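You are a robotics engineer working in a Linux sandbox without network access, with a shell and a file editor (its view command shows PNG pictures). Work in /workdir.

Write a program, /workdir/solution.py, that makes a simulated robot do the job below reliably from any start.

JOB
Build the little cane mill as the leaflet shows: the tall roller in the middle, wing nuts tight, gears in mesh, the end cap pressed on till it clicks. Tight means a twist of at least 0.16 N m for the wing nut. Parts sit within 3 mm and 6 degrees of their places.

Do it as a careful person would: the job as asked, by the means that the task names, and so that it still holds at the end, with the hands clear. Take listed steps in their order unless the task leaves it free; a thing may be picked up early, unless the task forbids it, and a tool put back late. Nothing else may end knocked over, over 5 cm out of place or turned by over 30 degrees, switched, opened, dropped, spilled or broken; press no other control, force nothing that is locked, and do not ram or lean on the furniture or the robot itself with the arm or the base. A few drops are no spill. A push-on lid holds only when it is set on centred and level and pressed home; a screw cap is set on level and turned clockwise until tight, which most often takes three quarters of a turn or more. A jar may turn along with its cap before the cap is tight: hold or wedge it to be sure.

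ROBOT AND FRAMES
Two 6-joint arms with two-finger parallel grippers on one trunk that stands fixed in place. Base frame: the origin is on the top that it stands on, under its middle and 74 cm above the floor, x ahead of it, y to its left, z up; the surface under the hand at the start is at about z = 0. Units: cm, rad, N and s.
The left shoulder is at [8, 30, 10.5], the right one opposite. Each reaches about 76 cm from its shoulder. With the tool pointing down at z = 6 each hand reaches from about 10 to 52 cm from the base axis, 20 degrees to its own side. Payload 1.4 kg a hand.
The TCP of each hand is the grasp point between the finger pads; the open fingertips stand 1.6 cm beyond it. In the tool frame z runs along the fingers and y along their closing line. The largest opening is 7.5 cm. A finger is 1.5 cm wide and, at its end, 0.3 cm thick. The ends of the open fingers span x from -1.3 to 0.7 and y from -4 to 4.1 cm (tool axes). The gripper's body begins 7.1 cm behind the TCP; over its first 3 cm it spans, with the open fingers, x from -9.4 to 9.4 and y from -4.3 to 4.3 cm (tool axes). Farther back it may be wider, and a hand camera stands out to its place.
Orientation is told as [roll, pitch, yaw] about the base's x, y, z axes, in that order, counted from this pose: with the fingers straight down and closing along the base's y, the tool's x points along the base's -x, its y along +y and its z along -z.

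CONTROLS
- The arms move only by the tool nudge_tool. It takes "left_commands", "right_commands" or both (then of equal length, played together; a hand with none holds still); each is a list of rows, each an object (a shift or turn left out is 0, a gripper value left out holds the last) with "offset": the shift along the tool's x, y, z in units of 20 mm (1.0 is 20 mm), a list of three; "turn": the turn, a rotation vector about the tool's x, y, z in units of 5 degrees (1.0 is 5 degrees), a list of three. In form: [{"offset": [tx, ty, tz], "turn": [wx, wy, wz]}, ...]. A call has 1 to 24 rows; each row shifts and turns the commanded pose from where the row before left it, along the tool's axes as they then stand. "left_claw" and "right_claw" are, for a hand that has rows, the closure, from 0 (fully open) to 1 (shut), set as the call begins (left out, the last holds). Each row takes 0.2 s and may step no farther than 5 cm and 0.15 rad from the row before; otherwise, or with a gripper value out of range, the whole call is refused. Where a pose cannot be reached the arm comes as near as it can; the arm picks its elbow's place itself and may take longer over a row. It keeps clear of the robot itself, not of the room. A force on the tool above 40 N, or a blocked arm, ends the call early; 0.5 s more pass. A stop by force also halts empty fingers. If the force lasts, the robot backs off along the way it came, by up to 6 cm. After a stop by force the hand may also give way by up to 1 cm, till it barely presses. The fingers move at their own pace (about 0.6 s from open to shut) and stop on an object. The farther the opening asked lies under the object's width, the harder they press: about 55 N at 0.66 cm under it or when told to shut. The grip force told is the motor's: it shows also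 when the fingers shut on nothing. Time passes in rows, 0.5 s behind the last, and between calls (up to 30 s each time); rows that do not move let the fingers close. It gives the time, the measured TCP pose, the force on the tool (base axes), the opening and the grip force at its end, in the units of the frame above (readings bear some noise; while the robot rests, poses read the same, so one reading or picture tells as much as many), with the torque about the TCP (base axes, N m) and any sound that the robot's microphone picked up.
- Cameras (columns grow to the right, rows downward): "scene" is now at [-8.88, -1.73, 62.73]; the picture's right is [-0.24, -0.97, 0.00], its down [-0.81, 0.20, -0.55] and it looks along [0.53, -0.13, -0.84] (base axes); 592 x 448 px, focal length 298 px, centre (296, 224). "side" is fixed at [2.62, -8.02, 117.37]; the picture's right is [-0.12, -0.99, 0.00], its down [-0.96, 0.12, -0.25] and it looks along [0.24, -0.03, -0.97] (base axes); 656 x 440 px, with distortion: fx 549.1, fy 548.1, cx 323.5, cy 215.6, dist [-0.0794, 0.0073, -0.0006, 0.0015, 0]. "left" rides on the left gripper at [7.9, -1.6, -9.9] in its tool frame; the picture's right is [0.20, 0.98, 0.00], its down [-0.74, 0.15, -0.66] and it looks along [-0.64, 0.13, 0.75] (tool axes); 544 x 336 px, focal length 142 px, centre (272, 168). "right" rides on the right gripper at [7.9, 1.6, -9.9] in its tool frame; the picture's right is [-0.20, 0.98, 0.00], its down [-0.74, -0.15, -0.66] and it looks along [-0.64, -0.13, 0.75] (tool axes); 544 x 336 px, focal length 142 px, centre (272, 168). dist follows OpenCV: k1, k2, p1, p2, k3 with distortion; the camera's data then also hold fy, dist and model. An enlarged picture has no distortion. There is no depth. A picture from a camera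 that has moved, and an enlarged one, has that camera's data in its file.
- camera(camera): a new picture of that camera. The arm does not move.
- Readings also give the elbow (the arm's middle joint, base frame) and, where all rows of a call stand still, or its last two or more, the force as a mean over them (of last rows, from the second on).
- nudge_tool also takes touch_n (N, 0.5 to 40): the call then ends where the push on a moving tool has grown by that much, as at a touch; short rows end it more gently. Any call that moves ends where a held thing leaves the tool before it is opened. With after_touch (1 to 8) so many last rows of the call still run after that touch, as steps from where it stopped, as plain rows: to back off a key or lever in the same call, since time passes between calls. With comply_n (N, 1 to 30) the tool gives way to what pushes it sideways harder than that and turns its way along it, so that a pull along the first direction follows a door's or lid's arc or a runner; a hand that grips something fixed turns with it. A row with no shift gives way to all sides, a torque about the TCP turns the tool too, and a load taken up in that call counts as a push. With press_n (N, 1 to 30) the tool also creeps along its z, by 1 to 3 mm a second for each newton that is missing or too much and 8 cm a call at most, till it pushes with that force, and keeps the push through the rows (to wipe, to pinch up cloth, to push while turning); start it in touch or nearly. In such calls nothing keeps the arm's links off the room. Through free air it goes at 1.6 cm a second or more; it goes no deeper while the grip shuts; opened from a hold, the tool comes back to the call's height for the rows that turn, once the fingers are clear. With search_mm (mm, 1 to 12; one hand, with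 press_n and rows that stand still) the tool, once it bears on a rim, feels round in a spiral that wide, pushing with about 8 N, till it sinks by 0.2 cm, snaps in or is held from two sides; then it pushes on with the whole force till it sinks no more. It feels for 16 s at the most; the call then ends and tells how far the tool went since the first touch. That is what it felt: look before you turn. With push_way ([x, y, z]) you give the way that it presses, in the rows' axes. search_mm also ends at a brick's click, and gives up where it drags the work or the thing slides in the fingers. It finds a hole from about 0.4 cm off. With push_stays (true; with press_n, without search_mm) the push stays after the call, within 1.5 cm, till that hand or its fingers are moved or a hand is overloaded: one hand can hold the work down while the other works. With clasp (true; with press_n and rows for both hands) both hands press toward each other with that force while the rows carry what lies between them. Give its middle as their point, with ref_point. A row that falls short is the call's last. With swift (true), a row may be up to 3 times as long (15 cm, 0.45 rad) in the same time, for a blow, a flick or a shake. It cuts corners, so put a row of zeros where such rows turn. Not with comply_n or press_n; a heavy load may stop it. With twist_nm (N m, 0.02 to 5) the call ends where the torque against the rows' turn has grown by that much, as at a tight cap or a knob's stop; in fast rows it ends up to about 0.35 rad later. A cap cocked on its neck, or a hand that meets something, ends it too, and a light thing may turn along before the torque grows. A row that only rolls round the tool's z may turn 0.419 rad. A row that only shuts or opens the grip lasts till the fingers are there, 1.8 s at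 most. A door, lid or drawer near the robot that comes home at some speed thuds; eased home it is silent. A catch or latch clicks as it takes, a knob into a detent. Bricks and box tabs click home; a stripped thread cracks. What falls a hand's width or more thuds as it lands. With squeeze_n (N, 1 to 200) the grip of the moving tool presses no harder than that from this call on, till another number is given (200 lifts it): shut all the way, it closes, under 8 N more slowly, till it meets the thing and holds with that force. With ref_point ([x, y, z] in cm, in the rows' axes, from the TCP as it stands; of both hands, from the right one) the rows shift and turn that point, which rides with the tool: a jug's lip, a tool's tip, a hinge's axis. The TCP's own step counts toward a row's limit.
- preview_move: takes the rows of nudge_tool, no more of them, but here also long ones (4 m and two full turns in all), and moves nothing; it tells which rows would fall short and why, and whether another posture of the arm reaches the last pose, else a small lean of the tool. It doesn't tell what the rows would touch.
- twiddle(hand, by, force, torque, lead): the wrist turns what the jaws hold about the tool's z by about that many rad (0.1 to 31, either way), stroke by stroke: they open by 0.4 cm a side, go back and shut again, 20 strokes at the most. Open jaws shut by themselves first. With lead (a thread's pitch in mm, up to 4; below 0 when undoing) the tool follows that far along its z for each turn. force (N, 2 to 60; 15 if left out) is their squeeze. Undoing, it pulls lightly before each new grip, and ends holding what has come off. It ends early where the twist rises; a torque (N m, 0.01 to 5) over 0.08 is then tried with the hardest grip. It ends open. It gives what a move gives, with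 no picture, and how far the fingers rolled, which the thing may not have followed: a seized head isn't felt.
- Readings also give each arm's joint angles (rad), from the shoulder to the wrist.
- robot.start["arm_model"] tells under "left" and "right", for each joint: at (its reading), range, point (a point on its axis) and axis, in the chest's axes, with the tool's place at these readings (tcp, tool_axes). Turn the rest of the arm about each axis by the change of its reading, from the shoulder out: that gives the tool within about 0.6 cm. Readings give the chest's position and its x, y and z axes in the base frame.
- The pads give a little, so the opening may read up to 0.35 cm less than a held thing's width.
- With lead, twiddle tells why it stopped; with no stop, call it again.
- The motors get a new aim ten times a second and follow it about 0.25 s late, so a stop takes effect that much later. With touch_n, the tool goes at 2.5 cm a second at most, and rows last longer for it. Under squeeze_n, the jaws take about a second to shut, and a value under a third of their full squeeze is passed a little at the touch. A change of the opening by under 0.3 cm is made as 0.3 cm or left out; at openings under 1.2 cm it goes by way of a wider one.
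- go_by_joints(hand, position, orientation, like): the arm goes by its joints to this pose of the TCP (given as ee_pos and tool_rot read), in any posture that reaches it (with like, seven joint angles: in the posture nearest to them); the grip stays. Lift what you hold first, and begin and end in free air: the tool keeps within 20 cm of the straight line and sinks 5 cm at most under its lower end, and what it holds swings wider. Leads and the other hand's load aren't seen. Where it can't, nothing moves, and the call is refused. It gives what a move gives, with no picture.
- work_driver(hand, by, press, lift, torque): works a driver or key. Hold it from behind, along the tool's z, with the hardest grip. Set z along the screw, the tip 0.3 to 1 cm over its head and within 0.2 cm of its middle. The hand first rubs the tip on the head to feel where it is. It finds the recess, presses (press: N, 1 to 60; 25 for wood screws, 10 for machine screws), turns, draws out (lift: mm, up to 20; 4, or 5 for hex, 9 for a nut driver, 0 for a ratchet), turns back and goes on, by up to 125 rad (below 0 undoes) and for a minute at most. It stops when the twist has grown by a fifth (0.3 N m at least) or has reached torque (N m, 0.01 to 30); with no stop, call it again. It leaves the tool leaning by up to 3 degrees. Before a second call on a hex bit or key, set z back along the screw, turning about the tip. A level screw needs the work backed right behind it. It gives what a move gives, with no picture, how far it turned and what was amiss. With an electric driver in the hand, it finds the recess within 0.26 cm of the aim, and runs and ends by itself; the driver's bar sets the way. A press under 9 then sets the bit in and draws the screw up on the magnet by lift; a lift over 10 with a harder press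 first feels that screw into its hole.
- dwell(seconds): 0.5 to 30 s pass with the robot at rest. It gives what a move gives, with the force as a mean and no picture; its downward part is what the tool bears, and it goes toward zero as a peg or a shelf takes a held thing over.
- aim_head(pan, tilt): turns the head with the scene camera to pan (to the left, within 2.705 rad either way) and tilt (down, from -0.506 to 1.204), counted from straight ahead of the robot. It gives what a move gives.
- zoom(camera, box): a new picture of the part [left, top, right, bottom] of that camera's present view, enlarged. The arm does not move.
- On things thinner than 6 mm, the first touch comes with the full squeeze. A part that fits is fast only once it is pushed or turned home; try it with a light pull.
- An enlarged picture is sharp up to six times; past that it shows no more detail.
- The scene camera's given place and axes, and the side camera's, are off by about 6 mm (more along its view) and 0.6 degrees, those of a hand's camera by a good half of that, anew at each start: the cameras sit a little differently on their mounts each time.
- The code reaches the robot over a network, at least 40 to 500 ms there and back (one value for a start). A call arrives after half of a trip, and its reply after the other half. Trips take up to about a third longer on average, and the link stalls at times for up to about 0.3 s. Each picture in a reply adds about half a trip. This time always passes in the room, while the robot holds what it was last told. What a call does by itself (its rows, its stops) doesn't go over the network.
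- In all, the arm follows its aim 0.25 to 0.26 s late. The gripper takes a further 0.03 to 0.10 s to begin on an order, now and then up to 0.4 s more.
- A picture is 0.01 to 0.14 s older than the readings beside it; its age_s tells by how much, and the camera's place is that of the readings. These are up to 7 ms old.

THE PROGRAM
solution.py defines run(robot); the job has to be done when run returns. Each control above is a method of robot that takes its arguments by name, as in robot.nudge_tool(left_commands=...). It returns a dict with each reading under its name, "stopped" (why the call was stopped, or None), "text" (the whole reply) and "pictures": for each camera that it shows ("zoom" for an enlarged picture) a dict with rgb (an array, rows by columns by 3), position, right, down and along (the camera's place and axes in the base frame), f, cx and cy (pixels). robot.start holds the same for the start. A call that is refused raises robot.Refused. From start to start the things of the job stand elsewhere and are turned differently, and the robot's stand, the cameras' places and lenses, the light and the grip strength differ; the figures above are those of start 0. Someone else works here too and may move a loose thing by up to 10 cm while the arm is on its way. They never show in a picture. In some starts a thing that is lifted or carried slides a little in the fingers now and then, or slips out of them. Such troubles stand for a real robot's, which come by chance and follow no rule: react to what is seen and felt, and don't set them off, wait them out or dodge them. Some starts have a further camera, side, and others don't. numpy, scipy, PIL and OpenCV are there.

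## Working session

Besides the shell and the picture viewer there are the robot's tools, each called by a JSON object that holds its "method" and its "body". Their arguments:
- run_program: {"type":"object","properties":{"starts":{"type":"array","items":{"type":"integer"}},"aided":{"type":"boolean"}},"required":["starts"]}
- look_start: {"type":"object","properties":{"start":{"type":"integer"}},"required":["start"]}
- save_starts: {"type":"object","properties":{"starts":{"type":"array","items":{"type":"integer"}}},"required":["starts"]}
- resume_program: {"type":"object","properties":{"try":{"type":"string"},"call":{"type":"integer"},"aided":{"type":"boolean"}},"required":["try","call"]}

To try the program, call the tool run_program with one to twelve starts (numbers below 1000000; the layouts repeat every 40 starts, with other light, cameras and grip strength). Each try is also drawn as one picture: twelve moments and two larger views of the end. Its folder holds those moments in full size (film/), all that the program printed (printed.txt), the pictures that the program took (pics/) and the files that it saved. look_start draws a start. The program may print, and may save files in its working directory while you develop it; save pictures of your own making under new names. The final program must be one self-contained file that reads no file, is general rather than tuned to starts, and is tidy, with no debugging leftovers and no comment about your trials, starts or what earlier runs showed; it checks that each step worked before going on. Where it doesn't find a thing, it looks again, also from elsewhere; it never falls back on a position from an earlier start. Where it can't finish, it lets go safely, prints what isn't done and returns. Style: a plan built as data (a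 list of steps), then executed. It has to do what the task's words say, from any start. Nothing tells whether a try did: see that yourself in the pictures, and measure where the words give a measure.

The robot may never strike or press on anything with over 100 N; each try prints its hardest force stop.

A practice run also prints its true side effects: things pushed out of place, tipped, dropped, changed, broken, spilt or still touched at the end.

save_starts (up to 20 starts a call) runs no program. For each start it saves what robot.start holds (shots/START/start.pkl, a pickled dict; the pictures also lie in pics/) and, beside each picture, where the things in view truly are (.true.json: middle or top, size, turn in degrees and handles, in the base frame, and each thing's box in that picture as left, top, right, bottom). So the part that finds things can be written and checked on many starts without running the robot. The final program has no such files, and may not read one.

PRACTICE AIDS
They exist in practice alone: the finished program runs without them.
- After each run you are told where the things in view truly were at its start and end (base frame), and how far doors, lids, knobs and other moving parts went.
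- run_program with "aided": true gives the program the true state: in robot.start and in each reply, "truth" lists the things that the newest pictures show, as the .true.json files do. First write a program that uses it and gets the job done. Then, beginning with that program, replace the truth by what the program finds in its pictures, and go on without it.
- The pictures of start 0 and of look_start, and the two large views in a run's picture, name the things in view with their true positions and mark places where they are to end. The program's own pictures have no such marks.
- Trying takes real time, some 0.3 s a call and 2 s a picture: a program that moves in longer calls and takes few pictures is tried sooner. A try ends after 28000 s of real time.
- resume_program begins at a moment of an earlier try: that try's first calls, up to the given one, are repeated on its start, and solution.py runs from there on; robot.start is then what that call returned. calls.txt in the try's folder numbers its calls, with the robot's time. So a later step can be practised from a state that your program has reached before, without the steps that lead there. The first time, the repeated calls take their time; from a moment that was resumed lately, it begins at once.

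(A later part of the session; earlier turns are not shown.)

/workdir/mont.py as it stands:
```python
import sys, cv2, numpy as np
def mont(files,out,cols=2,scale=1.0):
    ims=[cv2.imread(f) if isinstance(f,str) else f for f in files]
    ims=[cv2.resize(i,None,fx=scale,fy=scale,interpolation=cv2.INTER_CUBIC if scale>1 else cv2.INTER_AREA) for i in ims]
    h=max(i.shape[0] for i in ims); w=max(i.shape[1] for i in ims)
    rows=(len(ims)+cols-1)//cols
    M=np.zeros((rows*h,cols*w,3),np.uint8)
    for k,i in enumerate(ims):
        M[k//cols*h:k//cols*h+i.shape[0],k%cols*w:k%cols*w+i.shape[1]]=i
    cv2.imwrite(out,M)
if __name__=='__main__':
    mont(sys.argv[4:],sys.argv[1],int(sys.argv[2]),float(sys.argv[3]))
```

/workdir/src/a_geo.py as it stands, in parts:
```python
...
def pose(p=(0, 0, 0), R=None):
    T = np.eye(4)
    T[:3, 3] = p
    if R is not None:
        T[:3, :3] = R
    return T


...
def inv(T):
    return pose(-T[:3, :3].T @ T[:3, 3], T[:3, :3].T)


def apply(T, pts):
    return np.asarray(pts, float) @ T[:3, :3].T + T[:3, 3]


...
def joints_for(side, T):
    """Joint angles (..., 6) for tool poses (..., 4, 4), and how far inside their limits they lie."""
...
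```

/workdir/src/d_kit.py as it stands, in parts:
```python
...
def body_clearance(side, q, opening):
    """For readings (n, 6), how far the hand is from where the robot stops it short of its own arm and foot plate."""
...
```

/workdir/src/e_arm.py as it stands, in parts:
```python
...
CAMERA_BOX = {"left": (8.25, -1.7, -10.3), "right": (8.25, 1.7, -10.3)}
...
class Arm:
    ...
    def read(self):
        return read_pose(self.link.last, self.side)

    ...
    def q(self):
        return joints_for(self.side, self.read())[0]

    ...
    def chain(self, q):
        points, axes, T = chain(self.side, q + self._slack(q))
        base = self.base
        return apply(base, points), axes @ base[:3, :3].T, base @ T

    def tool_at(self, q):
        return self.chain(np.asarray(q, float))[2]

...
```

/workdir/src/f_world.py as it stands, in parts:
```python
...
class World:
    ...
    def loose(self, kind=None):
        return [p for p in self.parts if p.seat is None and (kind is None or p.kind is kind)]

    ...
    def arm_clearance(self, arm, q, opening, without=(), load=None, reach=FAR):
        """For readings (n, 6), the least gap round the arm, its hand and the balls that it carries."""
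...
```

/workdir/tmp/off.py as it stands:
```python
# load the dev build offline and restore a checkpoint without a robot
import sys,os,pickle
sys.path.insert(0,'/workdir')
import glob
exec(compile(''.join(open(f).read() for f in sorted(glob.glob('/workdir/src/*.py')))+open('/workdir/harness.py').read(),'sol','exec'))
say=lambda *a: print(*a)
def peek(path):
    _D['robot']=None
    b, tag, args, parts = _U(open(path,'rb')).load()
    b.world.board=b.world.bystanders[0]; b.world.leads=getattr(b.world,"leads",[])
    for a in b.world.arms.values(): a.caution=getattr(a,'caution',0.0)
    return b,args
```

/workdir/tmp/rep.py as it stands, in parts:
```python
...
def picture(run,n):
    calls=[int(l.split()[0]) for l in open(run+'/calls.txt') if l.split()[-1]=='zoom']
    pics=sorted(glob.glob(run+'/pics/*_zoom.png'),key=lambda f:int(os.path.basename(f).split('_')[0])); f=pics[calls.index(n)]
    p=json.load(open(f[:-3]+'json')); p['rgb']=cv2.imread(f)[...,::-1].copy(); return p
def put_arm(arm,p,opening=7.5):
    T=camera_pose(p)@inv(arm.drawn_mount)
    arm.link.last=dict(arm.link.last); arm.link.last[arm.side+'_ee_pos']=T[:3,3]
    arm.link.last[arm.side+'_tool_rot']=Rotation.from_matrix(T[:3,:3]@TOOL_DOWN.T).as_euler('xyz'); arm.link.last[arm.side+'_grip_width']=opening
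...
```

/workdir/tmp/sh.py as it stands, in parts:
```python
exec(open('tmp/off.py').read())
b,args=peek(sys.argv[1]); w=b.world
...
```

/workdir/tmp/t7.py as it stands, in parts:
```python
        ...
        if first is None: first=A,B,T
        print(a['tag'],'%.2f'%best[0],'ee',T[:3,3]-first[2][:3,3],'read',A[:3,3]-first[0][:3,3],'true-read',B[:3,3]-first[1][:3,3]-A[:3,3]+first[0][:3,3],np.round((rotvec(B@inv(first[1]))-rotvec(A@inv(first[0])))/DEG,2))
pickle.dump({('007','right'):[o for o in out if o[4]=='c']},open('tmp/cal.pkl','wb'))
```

View /workdir/tmp/m.png

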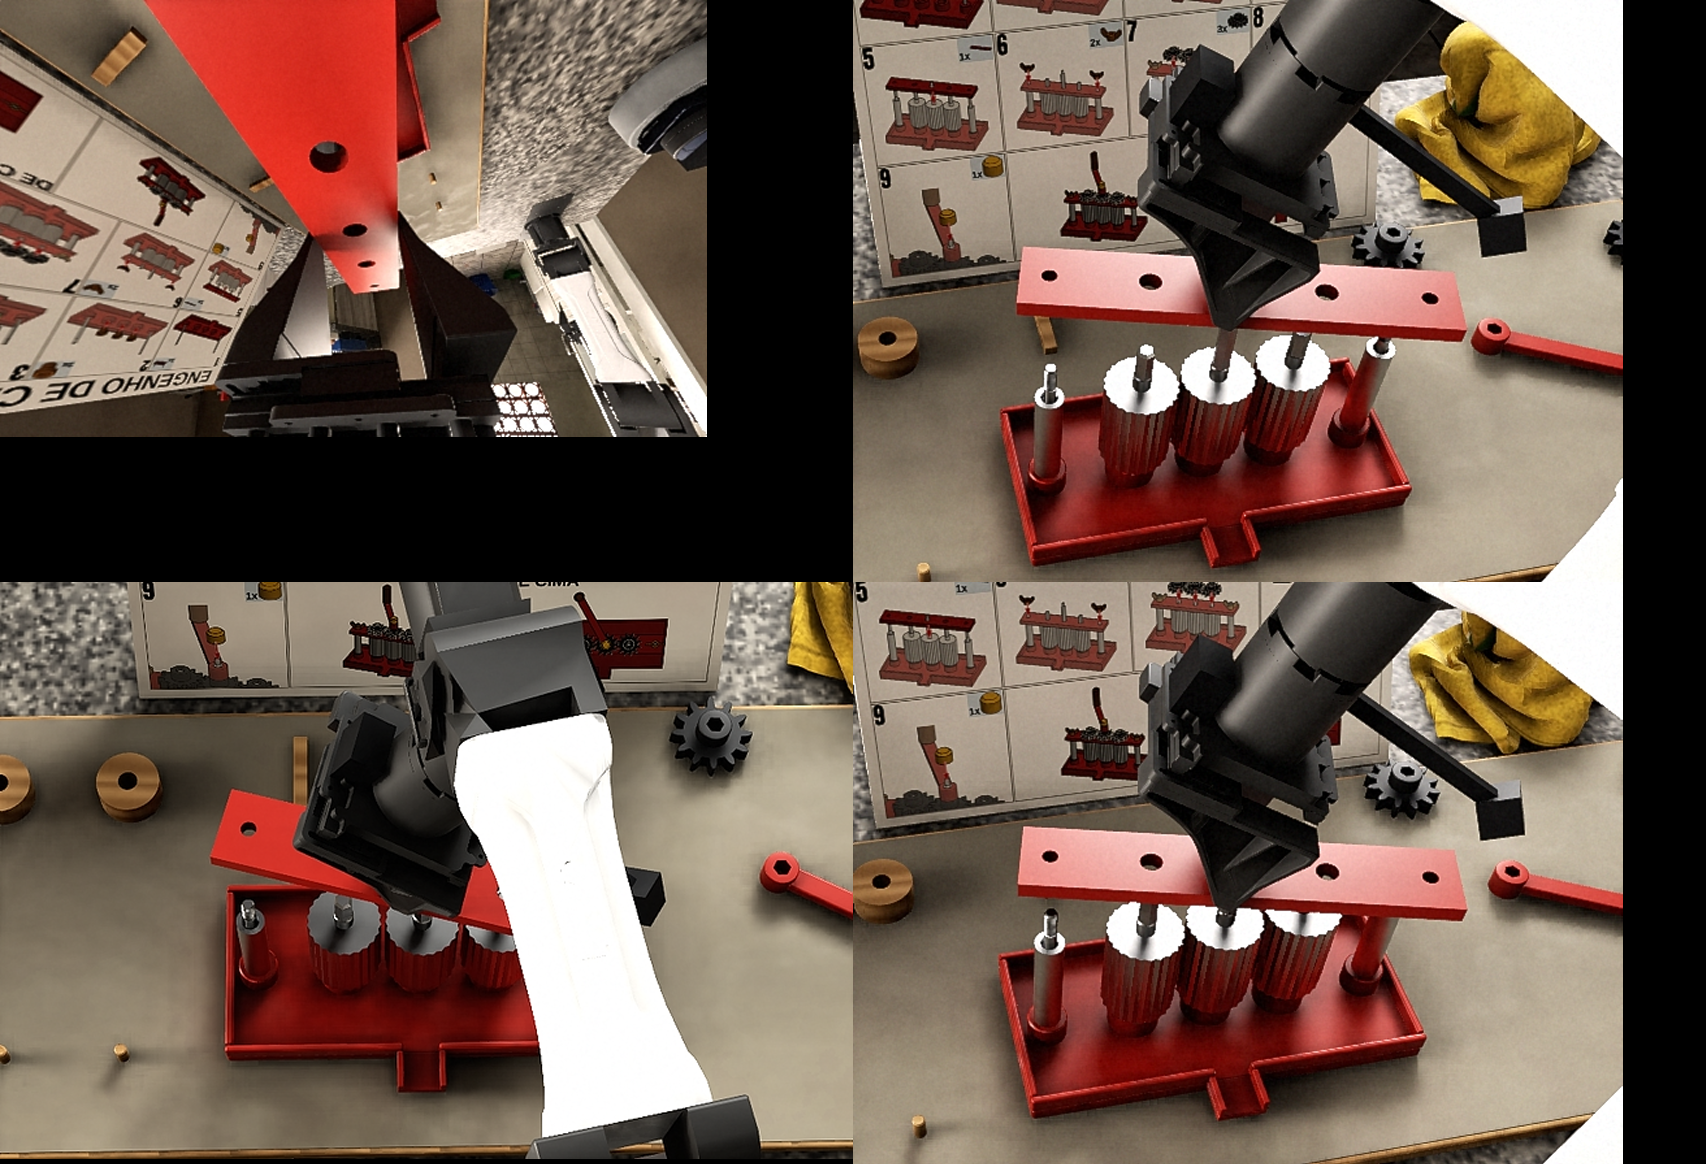

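```bash
cd /workdir && grep -n "TROUBLE\|route.*nut\|shove\|CK step .* nut" runs/044_start166/log.txt | cut -c1-200; awk '/CK step start the left/{f=1} f' runs/044_start166/log.txt | cut -c1-200 | head -70
```

```text
328: 646 1835 CK step start the right wing nut
329: 646 1870 route start the right wing nut right 7.7 [-13.66   0.52   0.21] tilt 47 w 0.35 lean 27 [ 1.86 -0.    2.57]
341: 672 1927 route start the right wing nut right 2.0 [-18.    22.    -0.15] tilt 0 w 4.15 lean 20 [0.   0.46 2.13]
363: 722 2025 CK step tighten the right wing nut
388: 779 2413 CK step start the left wing nut
389: 779 2415 shove right [-15.34 -40.71  -0.49] [-1.65 -2.86  0.  ] lean 20 ['0.3', '1.2', '1.2', '1.2', '1.2', '1.3', '1.3', '1.3', '1.3', '0.7']
392: 793 2444 TROUBLE the wing nut is no longer where it was 
393: 793 2444 CK step start the left wing nut
401: 821 2475 CK step start the left wing nut
402: 821 2516 route start the left wing nut right 14.8 [-16.47 -43.35  -0.52] tilt 126 w 4.15 lean 1 [0.   1.08 0.74]
414: 850 2622 route start the left wing nut left 6.0 [ 0.   38.    0.89] tilt 90 w 4.15 lean 40 [0.   1.06 2.38]
417: 860 2699 route start the left wing nut left 12.5 [ 0.42 37.58  0.77] tilt 90 w 4.05 lean 11 [0.37 1.29 1.74]
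440: 907 2841 TROUBLE the wing nut is no longer in its place 
441: 907 2841 CK step start the left wing nut
474:1053 3229 CK step start the left wing nut
475:1053 3229 TROUBLE no wing nut is in sight 
476:1053 3229 CK step start the left wing nut
509:1199 3562 CK step start the left wing nut
510:1199 3564 TROUBLE no wing nut is within reach 
511:1199 3564 CK step start the left wing nut
519:1214 3583 CK step start the left wing nut
520:1214 3584 TROUBLE no wing nut is within reach 
521:1214 3584 CK step start the left wing nut
529:1228 3597 CK step start the left wing nut
530:1228 3598 TROUBLE no wing nut is within reach 
542:    self.shove(parts)
544:  File "solution.py", line 2359, in shove
 779 2413 CK step start the left wing nut
 779 2415 shove right [-15.34 -40.71  -0.49] [-1.65 -2.86  0.  ] lean 20 ['0.3', '1.2', '1.2', '1.2', '1.2', '1.3', '1.3', '1.3', '1.3', '0.7']
 786 2425 sight wing nut [0.52 0.   0.  ] [415, 0, 0] part [ 0.01 -0.06 -0.02] tool [0.04 0.25 0.01]
 793 2444    [-16.6  -42.93  -0.49] wing nut score 0.44 worth 7.8 [-16.46 -43.31  -0.55] 125
 793 2444 TROUBLE the wing nut is no longer where it was 
 793 2444 CK step start the left wing nut
 797 2451 mill 0.64 [202, 223] [-0.04  0.02 -0.  ] -0.07
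 799 2454    still crank 0.52 [300, 300] [-0.    0.01  0.02]
 801 2455    still end cap 0.68 [109, 256] [0.   0.01 0.01]
 803 2457    still gear 0.60 [251, 300] [-0.01  0.01 -0.  ]
 805 2459    still gear 0.65 [247, 300] [-0. -0. -0.]
 807 2461    still gear 0.63 [249, 300] [0.   0.01 0.  ]
 821 2475    [-16.3 -43.4   0. ] wing nut score 0.50 worth 11.2 [-16.47 -43.35  -0.52] 126
 821 2475 CK step start the left wing nut
 821 2516 route start the left wing nut right 14.8 [-16.47 -43.35  -0.52] tilt 126 w 4.15 lean 1 [0.   1.08 0.74]
 827 2537 sight wing nut [0.52 0.   0.  ] [437, 0, 0] part [-0.05 -0.03 -0.01] tool [0.2  0.13 0.03]
 832 2541 at grip None [ 0.05 -0.01 -0.06] open 5.96/6.00 [0.1, -0.4, 0.9]
 833 2543 gripped 4.06 of 4.15 59.2 [-0.1, -0.5, -0.6]
 834 2545 lifted [-0.7, 2.6, -2.5] 4.06 [-0.09  0.12  3.03] [-0.1  -0.12  0.56 -0.34  0.05  0.02]
 837 2547 held wing nut [0.56 0.  ] [0.56 0.   0.  ] [355, 0, 0] place [0.05 0.02 0.12] [-0.05 -0.18 -0.02] tool [-0. -0. -0.] 0.0
 843 2564 held wing nut [0.52 0.  ] [0.52 0.   0.  ] [355, 0, 0] place [-0.04 -0.01  0.05] [-0.69  0.19 -0.1 ] tool [0. 0. 0.] 0.0
 844 2566    down 0 [-0.03 -0.02  1.97] [-0.12  0.42  0.13] [2.8, 5.2, 1.7] 
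 845 2568    down 0 [-0.03 -0.04  0.71] [-0.12  0.42  0.13] [1.0, 1.1, 0.9] 
 846 2569    down 0 [-0.04 -0.05 -0.13] [-0.19  0.51  0.2 ] [0.2, -0.8, 0.4] 
 847 2572    down 3 [-0.16 -0.12 -0.37] [-0.53  0.47  0.2 ] [2.5, 4.0, 4.3] 
 849 2581 opened [-0.01 -0.01  0.01] [-0.01 -0.11  0.01]
 850 2622 route start the left wing nut left 6.0 [ 0.   38.    0.89] tilt 90 w 4.15 lean 40 [0.   1.06 2.38]
 857 2651 sight wing nut [0.38 0.18 0.18] [440, 437, 450] part [ 0.35 -0.15 -0.04] tool [0.13 0.17 0.49]
 860 2664    [ 0.   38.    0.89] wing nut score 0.46 worth 15.8 [ 0.42 37.58  0.77] 90
 860 2699 route start the left wing nut left 12.5 [ 0.42 37.58  0.77] tilt 90 w 4.05 lean 11 [0.37 1.29 1.74]
 865 2722 sight wing nut [0.42 0.49 0.47] [450, 425, 430] part [ 0.01  0.   -0.  ] tool [ 0.16 -0.09 -0.05]
 870 2729 at grip None [-0.08 -0.1   0.45] open 5.69/5.80 [-0.6, 1.1, -0.2]
 871 2738 gripped 4.00 of 4.05 58.8 [1.5, -1.1, 0.7]
 872 2744 lifted [-0.2, -0.3, -3.5] 3.99 [-0.1  -0.01  2.98] [-0.05  0.14  0.37 -0.33  0.04  0.1 ]
 875 2747 held wing nut [0.48 0.  ] [0.48 0.45 0.46] [351, 309, 336] place [-0.21  0.05 -0.26] [ 0.16 -0.58 -1.78] tool [ 0.1  -0.09  0.13] 0.4
 881 2763 held wing nut [0.42 0.  ] [0.42 0.   0.28] [373, 0, 308] place [-0.07  0.02  0.1 ] [ 0.59 -0.11  4.91] tool [-0.18  0.02 -0.12] 0.2
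 881 2763 CK over start the left wing nut
 885 2769 held wing nut [0.42 0.49] [0.43 0.4  0.   0.54] [366, 183, 0, 249] place [ 0.09 -0.02 -0.15] [-1.02  0.62 -3.71] tool [-0.12 -0.13 -0.14] 0.3
 885 2769   off [-0.02  0.06  0.71] [-0.7   0.21  1.12]
 890 2778 held wing nut [0.38 0.5 ] [0.39 0.38 0.   0.53] [351, 175, 0, 256] place [ 0.04 -0.01 -0.04] [ 0.49 -0.25 -0.03] tool [0.01 0.03 0.03] 0.1
 890 2779   off [-0.04  0.05  0.32] [ 0.53 -0.39  0.02]
 890 2779 CK lined
 891 2781    down 0 [-0.07 -0.01  0.64] [ 0.01  0.2  -0.13] [-0.1, -2.6, 0.9] 
 892 2785    down 0 [-0.03  0.03 -0.06] [0.07 0.29 0.1 ] [-1.9, 2.6, 2.4] 
 893 2792    down 3 [-0.04  0.07 -0.15] [-0.11 -0.12 -0.03] [3.4, -5.4, 3.2] 
 896 2821 opened [ 0.   -0.01 -0.  ] [-0.    0.06 -0.  ]
 900 2826 seen wing nut [0.18 0.53] [0.18 0.29 0.25] [398, 439, 450] place [-0.03 -0.01 -0.06] [-0.87 -0.7   0.78] tool [ 0.09  0.04 -0.06] 0.8
 900 2827 seen wing nut [0.19 0.54] [0.19 0.29 0.26] [397, 438, 450] place [-0.03 -0.01 -0.06] [-0.69 -0.91  3.57] tool [ 0.02 -0.02  0.01] 0.2
 901 2829 TRUE [([32.5, -32.8, 13.3], 22.0, 0), ([32.5, -11.2, 14.1], 75.0, 0)]
 903 2832 mill 0.65 [181, 203] [-0.04  0.02 -0.  ] -0.07
 903 2833    still wing nut 0.27 [220, 230] [-0.08  0.01 -0.04]
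 907 2841    still wing nut 0.29 [300, 271, 0] [-0.1   0.03 -0.01]
 907 2841 TROUBLE the wing nut is no longer in its place 
 907 2841 CK step start the left wing nut
 911 2850 mill 0.61 [202, 223] [-0.04  0.02 -0.  ] -0.07
 913 2852    still crank 0.53 [300, 300] [-0.01  0.01  0.02]
 915 2855    still end cap 0.68 [109, 256] [0.   0.01 0.01]
 917 2857    still gear 0.60 [251, 300] [-0.01  0.01 -0.  ]
 919 2859    still gear 0.65 [247, 300] [-0. -0. -0.]
 921 2861    still gear 0.63 [249, 300] [ 0.    0.01 -0.  ]
 926 2872 in seat? 0.32 [-0.08 -0.02 -0.  ] [-1.52 -0.23 60.7 ]
 942 2899    [-5.8 27.7  1.2] wing nut score 0.10 worth -4.8 [-6.19 27.78  1.52] 46
 944 2906    [-6.1 19.9  1.2] wing nut score 0.10 worth -4.4 [-6.89 19.31  1.92] 90
 946 2914    [ 5.  16.   1.2] wing nut score 0.25 worth 0.5 [ 4.12 14.11  0.71] 95
 962 2942    [-5.8 27.7  1.2] wing nut score 0.09 worth -5.9 [-5.39 27.56  1.87] 90
 964 2950    [-6.1 19.9  1.2] wing nut score 0.10 worth -4.5 [-6.95 19.32  1.98] 90
 966 2959    [ 5.  16.   1.2] wing nut score 0.25 worth 0.6 [ 4.09 14.11  0.69] 95
 973 2983    [ 3.2 16.9  1.2] wing nut score 0.22 worth 0.2 [ 3.6  16.61  0.87] 86
 976 2995    [-5.5 27.4  1.2] wing nut score 0.13 worth -3.6 [-5.67 26.35  1.53] 52
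 979 3007    [-5.5 19.6  1.2] wing nut score 0.09 worth -5.8 [-5.97 18.7   0.79] 88
```

```bash
cd /workdir && python3 mont.py tmp/m.png 1 0.8 runs/044_start166/dbg/0875_held.jpg runs/044_start166/dbg/0890_held.jpg runs/044_start166/dbg/0900_held.jpg; grep "^89[2-6] " runs/044_start166/moves.txt | cut -c1-300
```

```text
892 nudge_tool {'left_commands': 2} | 
893 nudge_tool {'left_commands': 3} | 
894 nudge_tool {'left_commands': 12} | stopped in row 11 (left hand): the held thing left the tool; the commanded pose is now the measured one
895 nudge_tool {'left_commands': 1} | 
896 nudge_tool {'left_commands': 1, 'left_claw': 0.19999999999999996} | 
```

View /workdir/tmp/m.png

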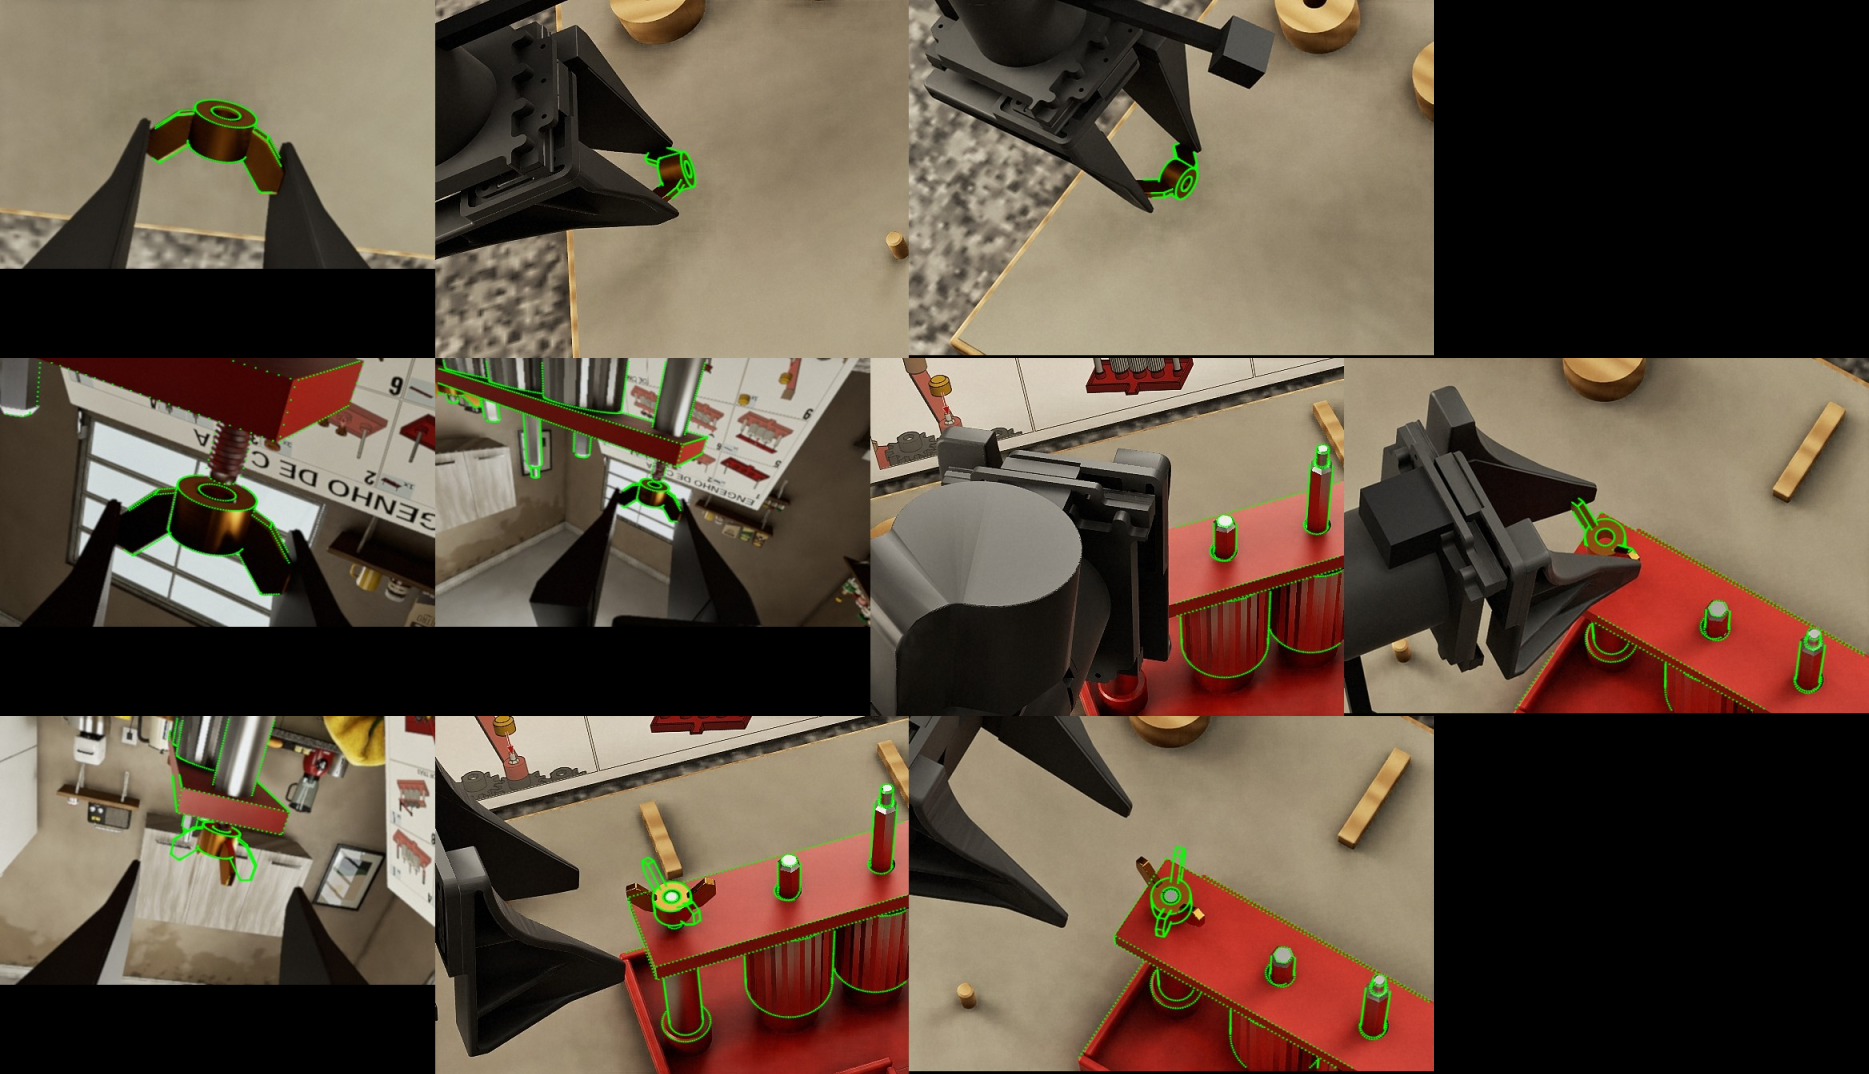

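```bash
cd /workdir && awk '/CK step start the left/{f=1} f' runs/044_start194/log.txt | grep -v "still\|mill 0" | cut -c1-200 | head -40; echo; awk '/CK step put in the right bush/{f=1} f' runs/044_start195/log.txt | grep -v "still\|mill 0"| cut -c1-200 | head -40; grep -h "robot's body" runs/044_*/moves.txt | cut -c1-330
```

```text
 805 2360 CK step start the left wing nut
 805 2394 shove right [-15.51 -35.03  -0.31] [1.65 2.86 0.  ] lean 0 ['0.9', '0.4', '-0.1', '-0.1']
 811 2416 sight wing nut [0.54 0.   0.  ] [427, 0, 0] part [ 0.01 -0.   -0.09] tool [-0.04  0.11  0.1 ]
 817 2430    [-14.43 -33.2   -0.34] wing nut score 0.50 worth 9.4 [-15.14 -34.51  -0.32] 91
 817 2471 shove right [-15.14 -34.51  -0.32] [0.  3.3 0. ] lean 0 ['0.7', '0.7', '-0.1', '-0.2']
 821 2491 sight wing nut [0.59 0.   0.  ] [421, 0, 0] part [ 0.02  0.01 -0.03] tool [-0.08 -0.01  0.06]
 827 2507    [-15.12 -32.83  -0.33] wing nut score 0.35 worth 2.3 [-13.95 -33.94   0.46] 91
 827 2507 TROUBLE the wing nut is no longer where it was 
 827 2507 CK step start the left wing nut
 856 2533    [-15.1 -34.4   0. ] wing nut score 0.48 worth 9.6 [-15.08 -33.82  -0.33] 94
 856 2533 CK step start the left wing nut
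 856 2568 shove right [-15.08 -33.82  -0.33] [0.  3.3 0. ] lean 0 ['0.4', '-0.2']
 861 2588 sight wing nut [0.6 0.  0. ] [422, 0, 0] part [ 0.01 -0.01 -0.11] tool [-0.    0.12  0.14]
 867 2601    [-15.08 -32.46  -0.37] wing nut score 0.34 worth 2.1 [-13.82 -33.02   0.74] 91
 867 2601 TROUBLE the wing nut is no longer where it was 
 867 2601 CK step start the left wing nut
 895 2627    [-15.1 -34.1   0. ] wing nut score 0.48 worth 10.0 [-15.12 -33.41  -0.38] 96
 895 2627 CK step start the left wing nut
 895 2668 shove right [-15.12 -33.41  -0.38] [0.  3.3 0. ] lean 0 ['-0.1']
 901 2690 sight wing nut [0.61 0.   0.  ] [422, 0, 0] part [ 0.01 -0.01 -0.11] tool [-0.03  0.04  0.06]
 908 2703    [-15.12 -31.89  -0.4 ] wing nut score 0.35 worth 2.1 [-13.87 -32.37   0.73] 90
 908 2703 TROUBLE the wing nut is no longer where it was 
 908 2703 CK step start the left wing nut
 936 2727    [-15.1 -33.5   0. ] wing nut score 0.48 worth 10.0 [-15.19 -32.83  -0.28] 95
 936 2727 CK step start the left wing nut
 936 2758 shove right [-15.19 -32.83  -0.28] [0.  3.3 0. ] lean 0 ['-0.1', '-0.1']
 941 2784 sight wing nut [0.6 0.  0. ] [420, 0, 0] part [ 0.01 -0.01 -0.13] tool [-0.02  0.15  0.18]
 948 2797    [-15.19 -30.81  -0.33] wing nut score 0.18 worth -0.7 [-13.34 -31.72   0.76] 92
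 948 2797 TROUBLE the wing nut is no longer where it was 
 948 2797 CK step start the left wing nut
 976 2825    [-15.4 -32.6   0. ] wing nut score 0.47 worth 9.4 [-15.22 -31.71  -0.31] 95
 976 2825 CK step start the left wing nut
 976 2858 shove right [-15.22 -31.71  -0.31] [0.  3.3 0. ] lean 0 ['-0.1']
 981 2886 sight wing nut [0.56 0.   0.  ] [450, 0, 0] part [ 0.01  0.01 -0.1 ] tool [-0.03  0.06  0.07]
 987 2899    [-15.21 -29.53  -0.33] wing nut score 0.60 worth 9.5 [-15.35 -30.39  -0.33] 91
 987 2930 TROUBLE no wing nut is within reach 
 987 2930 CK step start the left wing nut
1003 2975 CK step start the left wing nut
1003 3007 TROUBLE no wing nut is within reach 
1003 3007 GAVE UP Traceback (most recent call last):

 152  591 CK step put in the right bush
 152  630 route put in the right bush right 2.6 [-15.01  26.89  -0.1 ] tilt 0 w 2.80 lean 20 [0.   0.5  3.15]
 161  655 sight bush [0.63 0.5  0.  ] [350, 82, 0] part [-0.03 -0.01  0.02] tool [0.21 0.01 0.01]
 162  656 TROUBLE the right hand came too near its own arm 
 162  656 CK step put in the right bush
 204  710 sort king roller [18.27 17.39  7.61] ['18.1', '14.5']
 204  710 sort side roller [19.38 28.38  5.95] ['17.2', '19.2']
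 204  710 sort side roller [21.14 37.78  4.75] ['14.8', '18.4']
 204  710 CK step put in the right bush
 204  729 route put in the right bush right 2.6 [-15.03  26.89  -0.08] tilt 0 w 2.80 lean 20 [0.   0.5  3.15]
 210  746 sight bush [0.63 0.49 0.  ] [352, 87, 0] part [-0.01 -0.01  0.01] tool [0.09 0.05 0.04]
 211  747 TROUBLE the right hand came too near its own arm 
 211  747 CK step put in the right bush
 252  792 sort king roller [18.26 17.4   7.62] ['18.4', '14.5']
 252  792 sort side roller [19.38 28.38  5.95] ['17.1', '19.2']
 252  792 sort side roller [21.14 37.79  4.74] ['14.8', '18.4']
 252  792 CK step put in the right bush
 252  813 route put in the right bush right 2.6 [-15.04  26.88  -0.08] tilt 0 w 2.80 lean 20 [0.   0.5  3.15]
 259  836 sight bush [0.63 0.47 0.  ] [350, 86, 0] part [-0.01  0.    0.04] tool [ 0.14 -0.03 -0.09]
 260  838 TROUBLE the right hand came too near its own arm 
 260  838 CK step put in the right bush
 301  891 sort king roller [18.26 17.39  7.62] ['18.1', '14.1']
 301  891 sort side roller [19.38 28.38  5.95] ['17.1', '19.2']
 301  891 sort side roller [21.15 37.79  4.74] ['14.8', '18.3']
 301  891 CK step put in the right bush
 301  903 route put in the right bush right 2.6 [-15.05  26.88  -0.04] tilt 0 w 2.80 lean 20 [0.   0.5  3.15]
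 308  922 sight bush [0.63 0.49 0.  ] [350, 85, 0] part [-0.01 -0.01  0.01] tool [ 0.05 -0.   -0.  ]
 309  923 TROUBLE the right hand came too near its own arm 
 309  923 CK step put in the right bush
 350  972 sort king roller [18.26 17.4   7.62] ['18.2', '14.5']
 350  972 sort side roller [19.38 28.38  5.95] ['17.3', '19.2']
 350  972 sort side roller [21.14 37.79  4.74] ['14.7', '18.3']
 350  972 CK step put in the right bush
 350  988 route put in the right bush right 2.6 [-15.05  26.87  -0.03] tilt 0 w 2.80 lean 20 [0.   0.5  3.15]
 356 1009 sight bush [0.64 0.49 0.  ] [351, 95, 0] part [ 0.   -0.    0.01] tool [ 0.07 -0.03  0.02]
 357 1010 TROUBLE the right hand came too near its own arm 
 357 1010 CK step put in the right bush
 398 1056 sort king roller [18.26 17.4   7.62] ['18.3', '14.8']
 398 1056 sort side roller [19.38 28.38  5.96] ['17.2', '19.2']
 398 1056 sort side roller [21.14 37.79  4.74] ['14.8', '18.4']
929 nudge_tool {'right_commands': 5, 'touch_n': 12} | right hand out of reach, approached as far as the arm can: row 2 (row 2: the arm would meet the robot's body; short by 0.5 cm and 0.0 rad)
953 nudge_tool {'right_commands': 5, 'touch_n': 12} | right hand out of reach, approached as far as the arm can: row 2 (row 2: the arm would meet the robot's body; short by 0.3 cm and 0.0 rad)
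213 nudge_tool {'left_commands': 5, 'touch_n': 12} | stopped in row 3 (left hand): the force on the tool changed by as much as was asked (hand on the robot's body); the commanded pose now lies on the row's line, as far along as the tool got
747 nudge_tool {'right_commands': 5, 'touch_n': 12} | right hand out of reach, approached as far as the arm can: row 3 (row 3: the arm would meet the robot's body; short by 0.4 cm and 0.0 rad)
229 nudge_tool {'right_commands': 5, 'touch_n': 12} | stops so far: 1, the hardest at 62 N / stopped in row 3 (right hand): the force on the tool passed its limit at 62 N (the readings are from after the stop) (hand on the robot's body); the commanded pose is now the measured one
162 nudge_tool {'right_commands': 1} | right hand out of reach, approached as far as the arm can: row 1 (row 1: the arm would meet the robot's body; short by 1.0 cm and 0.0 rad)
211 nudge_tool {'right_commands': 2} | right hand out of reach, approached as far as the arm can: row 2 (row 2: the arm would meet the robot's body; short by 0.9 cm and 0.0 rad)
260 nudge_tool {'right_commands': 1} | right hand out of reach, approached as far as the arm can: row 1 (row 1: the arm would meet the robot's body; short by 0.7 cm and 0.017 rad)
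309 nudge_tool {'right_commands': 1} | right hand out of reach, approached as far as the arm can: row 1 (row 1: the arm would meet the robot's body; short by 0.8 cm and 0.0 rad)
357 nudge_tool {'right_commands': 2} | right hand out of reach, approached as far as the arm can: row 2 (row 2: the arm would meet the robot's body; short by 0.9 cm and 0.0 rad)
405 nudge_tool {'right_commands': 2} | right hand out of reach, approached as far as the arm can: row 2 (row 2: the arm would meet the robot's body; short by 0.8 cm and 0.0 rad)
```

```bash
cd /workdir && cat tmp/rep.py; sed -n '229p;230p' runs/044_start183/calls.txt | cut -c1-900; ls runs/044_start183 | head; sed -n '/^ 22[0-9] /p' runs/044_start183/log.txt | cut -c1-200;  awk '$1>=200 && $1<=213' runs/044_start178/log.txt | cut -c1-200; awk '$1>=735 && $1<=747' runs/044_start178/log.txt | cut -c1-200; awk '$1>=920 && $1<=953' runs/044_start175/log.txt | grep "route\|sight"| cut -c1-200; grep route runs/044_start183/log.txt | head -4
```

```text
# helpers to replay saved pictures
import json
def picture(run,n):
    calls=[int(l.split()[0]) for l in open(run+'/calls.txt') if l.split()[-1]=='zoom']
    pics=sorted(glob.glob(run+'/pics/*_zoom.png'),key=lambda f:int(os.path.basename(f).split('_')[0])); f=pics[calls.index(n)]
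    p=json.load(open(f[:-3]+'json')); p['rgb']=cv2.imread(f)[...,::-1].copy(); return p
def put_arm(arm,p,opening=7.5):
    T=camera_pose(p)@inv(arm.drawn_mount)
    arm.link.last=dict(arm.link.last); arm.link.last[arm.side+'_ee_pos']=T[:3,3]
    arm.link.last[arm.side+'_tool_rot']=Rotation.from_matrix(T[:3,:3]@TOOL_DOWN.T).as_euler('xyz'); arm.link.last[arm.side+'_grip_width']=opening
def cal_calls(run,side):
    return sorted({int(l.split()[0]) for l in open(run+'/log.txt') if ' cal '+side in l})
229 372.8 s nudge_tool
230 373.6 s nudge_tool
calls.txt
ck
dbg
film
film.png
log.txt
moves.txt
pics
printed.txt
solution.py
 225  792 sight bush [0.68 0.66 0.68] [363, 372, 268] part [-0.04  0.02  0.17] tool [ 0.07 -0.03 -0.21]
 229  795 TROUBLE the right hand came too near its own arm 
 229  795 CK step put in the left bush
 201  791 seen bush [0.6  0.62] [0.6 0.  0. ] [290, 0, 0] place [0.04 0.05 0.05] [-1.18 -0.68 -0.  ] tool [ 0.03 -0.01  0.01] 0.1
 202  792 TRUE [([32.5, -7.0, 3.5], 164.0, 0), ([13.1, 10.0, 1.2], 13.0, 180), ([32.5, -2.0, 3.5], 139.0, 0)]
 204  794 mill 0.61 [143, 166] [ 0.02 -0.    0.  ] 0.08
 204  794 CK step put in the left bush
 204  814 route put in the left bush left 15.9 [-19.34  11.97  -0.18] tilt 180 w 1.80 lean 30 [ 0.    0.45 -0.41]
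 209  830 sight bush [0.66 0.63 0.63] [359, 340, 443] part [-0.02 -0.02  0.1 ] tool [-0.07  0.06 -0.25]
 213  833 TROUBLE the left hand came too near its own arm 
 213  833 CK step put in the left bush
 735 1784 seen bridge [0.64 0.56] [0.64 0.72 0.64] [287, 450, 117] place [ 0.02 -0.04  0.  ] [-0.24  0.3   0.09] tool [ 0.    0.15 -0.04] 0.1
 736 1785 TRUE [([32.5, -2.0, 11.8], -90.0, 0)]
 738 1787 mill 0.68 [263, 104] [-0.03 -0.   -0.  ] -0.03
 738 1787 CK step start the right wing nut
 738 1791 route start the right wing nut right 2.0 [-11.42 -39.76   1.01] tilt 1 w 4.15 lean 20 [0.   0.46 2.13]
 743 1798 sight wing nut [0.6  0.58 0.  ] [201, 114, 0] part [ 0.05 -0.03 -0.01] tool [-0.13  0.21 -0.08]
 747 1801 TROUBLE the right hand came too near its own arm 
 747 1801 CK step start the right wing nut
 921 2361 route start the left wing nut right 13.2 [-15.4  -11.04  -0.46] tilt 90 w 4.05 lean 15 [ 0.36 -1.24  1.94]
 927 2384 sight wing nut [0.46 0.53 0.  ] [320, 77, 0] part [ 0.04 -0.01  0.  ] tool [0.03 0.14 0.04]
 946 2446 route start the left wing nut right 13.3 [-15.36 -11.04  -0.46] tilt 90 w 4.05 lean 16 [ 0.36 -1.24  1.94]
 951 2468 sight wing nut [0.48 0.56 0.  ] [374, 65, 0] part [ 0.    0.   -0.01] tool [0.02 0.12 0.  ]
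 102  477 route put in the middle bush right 2.3 [-1.08 19.21  1.09] tilt 0 w 2.80 lean 10 [0.   0.28 3.22]
 143  615 route put in the right bush left 8.0 [13.69 45.3   0.01] tilt 71 w 2.80 lean 24 [0.   0.92 2.52]
 173  698 route put in the right bush right 2.1 [-18.    12.    -0.05] tilt 0 w 2.80 lean 10 [0.   0.28 3.22]
 218  776 route put in the left bush right 15.7 [-19.09   1.36  -0.24] tilt 180 w 1.80 lean 30 [ 0.    0.45 -0.41]
```

View /workdir/start0/pics/000_side.png

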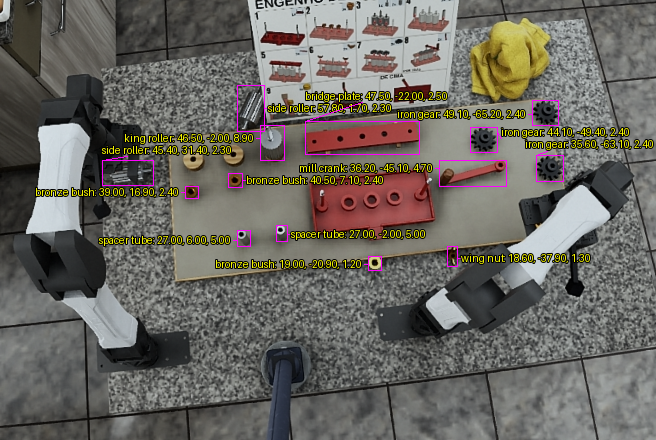

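```bash
cd /workdir && export OMP_NUM_THREADS=1 OPENBLAS_NUM_THREADS=1 && cat > tmp/ev.py <<'E'
exec(open('tmp/off.py').read()); exec(open('tmp/rep.py').read())
EV=[('044_start183',225,'right',3.3,3.6),('044_start178',209,'left',3.3,3.6),('044_start178',743,'right',3.1,6.0),('044_start175',927,'right',2.3,5.8),('044_start195',161,'right',0.6,4.6)]
for run,n,side,dz,op in EV:
    run='runs/'+run; ck=[c for c in sorted(glob.glob(run+'/ck/*')) if int(c[-8:-4])<=n][-1]
    b,_=peek(ck); arm=b.world.arms[side]; p=picture(run,n-2); put_arm(arm,p,op); arm.bias=np.eye(4)
    T=arm.read()@pose(Z*dz); q=joints_for(side,T)[0]; true=inv(arm.stand)@arm.tool_at(q)
    print(run,side,'read',T[:3,3],'z',T[:3,2],'x',T[:3,0],'q',q,'true-read',true[:3,3]-T[:3,3],'body %.2f'%body_clearance(side,q[None],op)[0], 'arm_cl %.2f'%b.world.arm_clearance(arm,q[None],op,b.world.loose())[0])
    for nm,pt in dict(cam=CAMERA_BOX[side],backL=(-9.5,4.4,-7),backR=(-9.5,-4.4,-7),fL=(1,4.4,-7),fR=(1,-4.4,-7),wrist=(-4.4,0,-16.6)).items(): print('    ',nm,apply(true,pt))
    P,A,_=chain(side,q); print('    elbow',P[2],'bend',P[3],'motor',P[4]-7*A[4])
E
python3 tmp/ev.py; python3 - <<'E'
import glob
print([f for f in sorted(glob.glob('/workdir/runs/044_start183/dbg/*')) if '/02[12]' in f or '/022' in f])
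E
```

```text
runs/044_start183 right read [10.86 -9.64  4.15] z [ 0.42  0.32 -0.85] x [0.75 0.41 0.52] q [ 1.96 -0.45  2.71  0.72  0.54 -1.75] true-read [ 0.75 -2.15 -1.24] body 0.48 arm_cl 0.48
     cam [ 14.22 -12.29  15.95]
     backL [  3.63 -21.44   4.23]
     backR [ -0.75 -13.81   4.25]
     fL [ 11.53 -16.93   9.47]
     fR [ 7.16 -9.29  9.49]
     wrist [  1.14 -17.83  15.11]
    elbow [  9.59 -38.79  34.26] bend [  1.   -17.77  23.29] motor [ -2.05 -10.3   17.07]
runs/044_start178 left read [10.02  8.56  3.9 ] z [ 0.38 -0.3  -0.88] x [ 0.73 -0.48  0.48] q [-1.94 -0.4   2.67  0.72 -0.48  1.83] true-read [ 2.86  1.47 -0.78] body 1.38 arm_cl 1.37
     cam [15.48 10.41 16.17]
     backL [ 0.55 12.16  4.45]
     backR [ 5.   19.75  4.49]
     fL [8.39 7.53 9.68]
     fR [12.85 15.12  9.71]
     wrist [ 2.45 16.1  15.33]
    elbow [ 9.   37.76 34.8 ] bend [ 0.84 16.66 23.64] motor [-2.07  9.13 17.42]
runs/044_start178 right read [ 20.12 -42.3    4.7 ] z [ 0.36 -0.1  -0.93] x [-0.91  0.18 -0.38] q [-0.76 -0.49  2.5   0.79 -0.18 -0.53] true-read [ 0.77  0.48 -0.5 ] body 0.88 arm_cl 0.88
     cam [ 10.39 -37.29  11.  ]
     backL [ 28.27 -39.28  14.08]
     backR [ 26.   -47.78  14.04]
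     fL [ 18.76 -36.73  10.43]
     fR [ 16.49 -45.23  10.4 ]
     wrist [ 19.29 -41.46  21.29]
    elbow [ -1.61 -22.74  33.75] bend [ 16.28 -39.81  28.73] motor [ 22.85 -46.07  24.1 ]
runs/044_start175 right read [ 15.91 -23.33   3.77] z [ 0.24  0.06 -0.97] x [-0.96 -0.11 -0.25] q [ 0.54 -0.7   2.61  0.99  0.07  0.42] true-read [-0.3   0.91 -0.12] body 0.44 arm_cl 0.44
     cam [  4.88 -21.98  11.51]
     backL [ 22.59 -17.82  13.07]
     backR [ 23.34 -26.58  12.68]
     fL [ 12.48 -18.57  10.34]
     fR [ 13.23 -27.33   9.94]
     wrist [ 15.59 -23.19  20.81]
    elbow [ -6.87 -37.74  30.68] bend [ 14.64 -24.81  28.15] motor [ 21.98 -20.4   22.64]
runs/044_start195 right read [11.17 18.91  7.35] z [ 0.16  0.33 -0.93] x [-0.47 -0.8  -0.36] q [1.47 0.72 1.05 1.01 0.12 0.41] true-read [ 0.64 -0.61 -1.25] body 19.80 arm_cl 1.61
     cam [ 4.66  9.39 12.93]
     backL [11.22 26.17 15.91]
     backR [18.84 21.76 15.95]
     fL [ 6.3  17.62 12.31]
     fR [13.92 13.22 12.35]
     wrist [10.96 16.98 23.2 ]
    elbow [  7.92 -10.72  30.38] bend [10.41 14.36 31.37] motor [11.32 23.45 26.87]
['/workdir/runs/044_start183/dbg/0225_sight.jpg']
```

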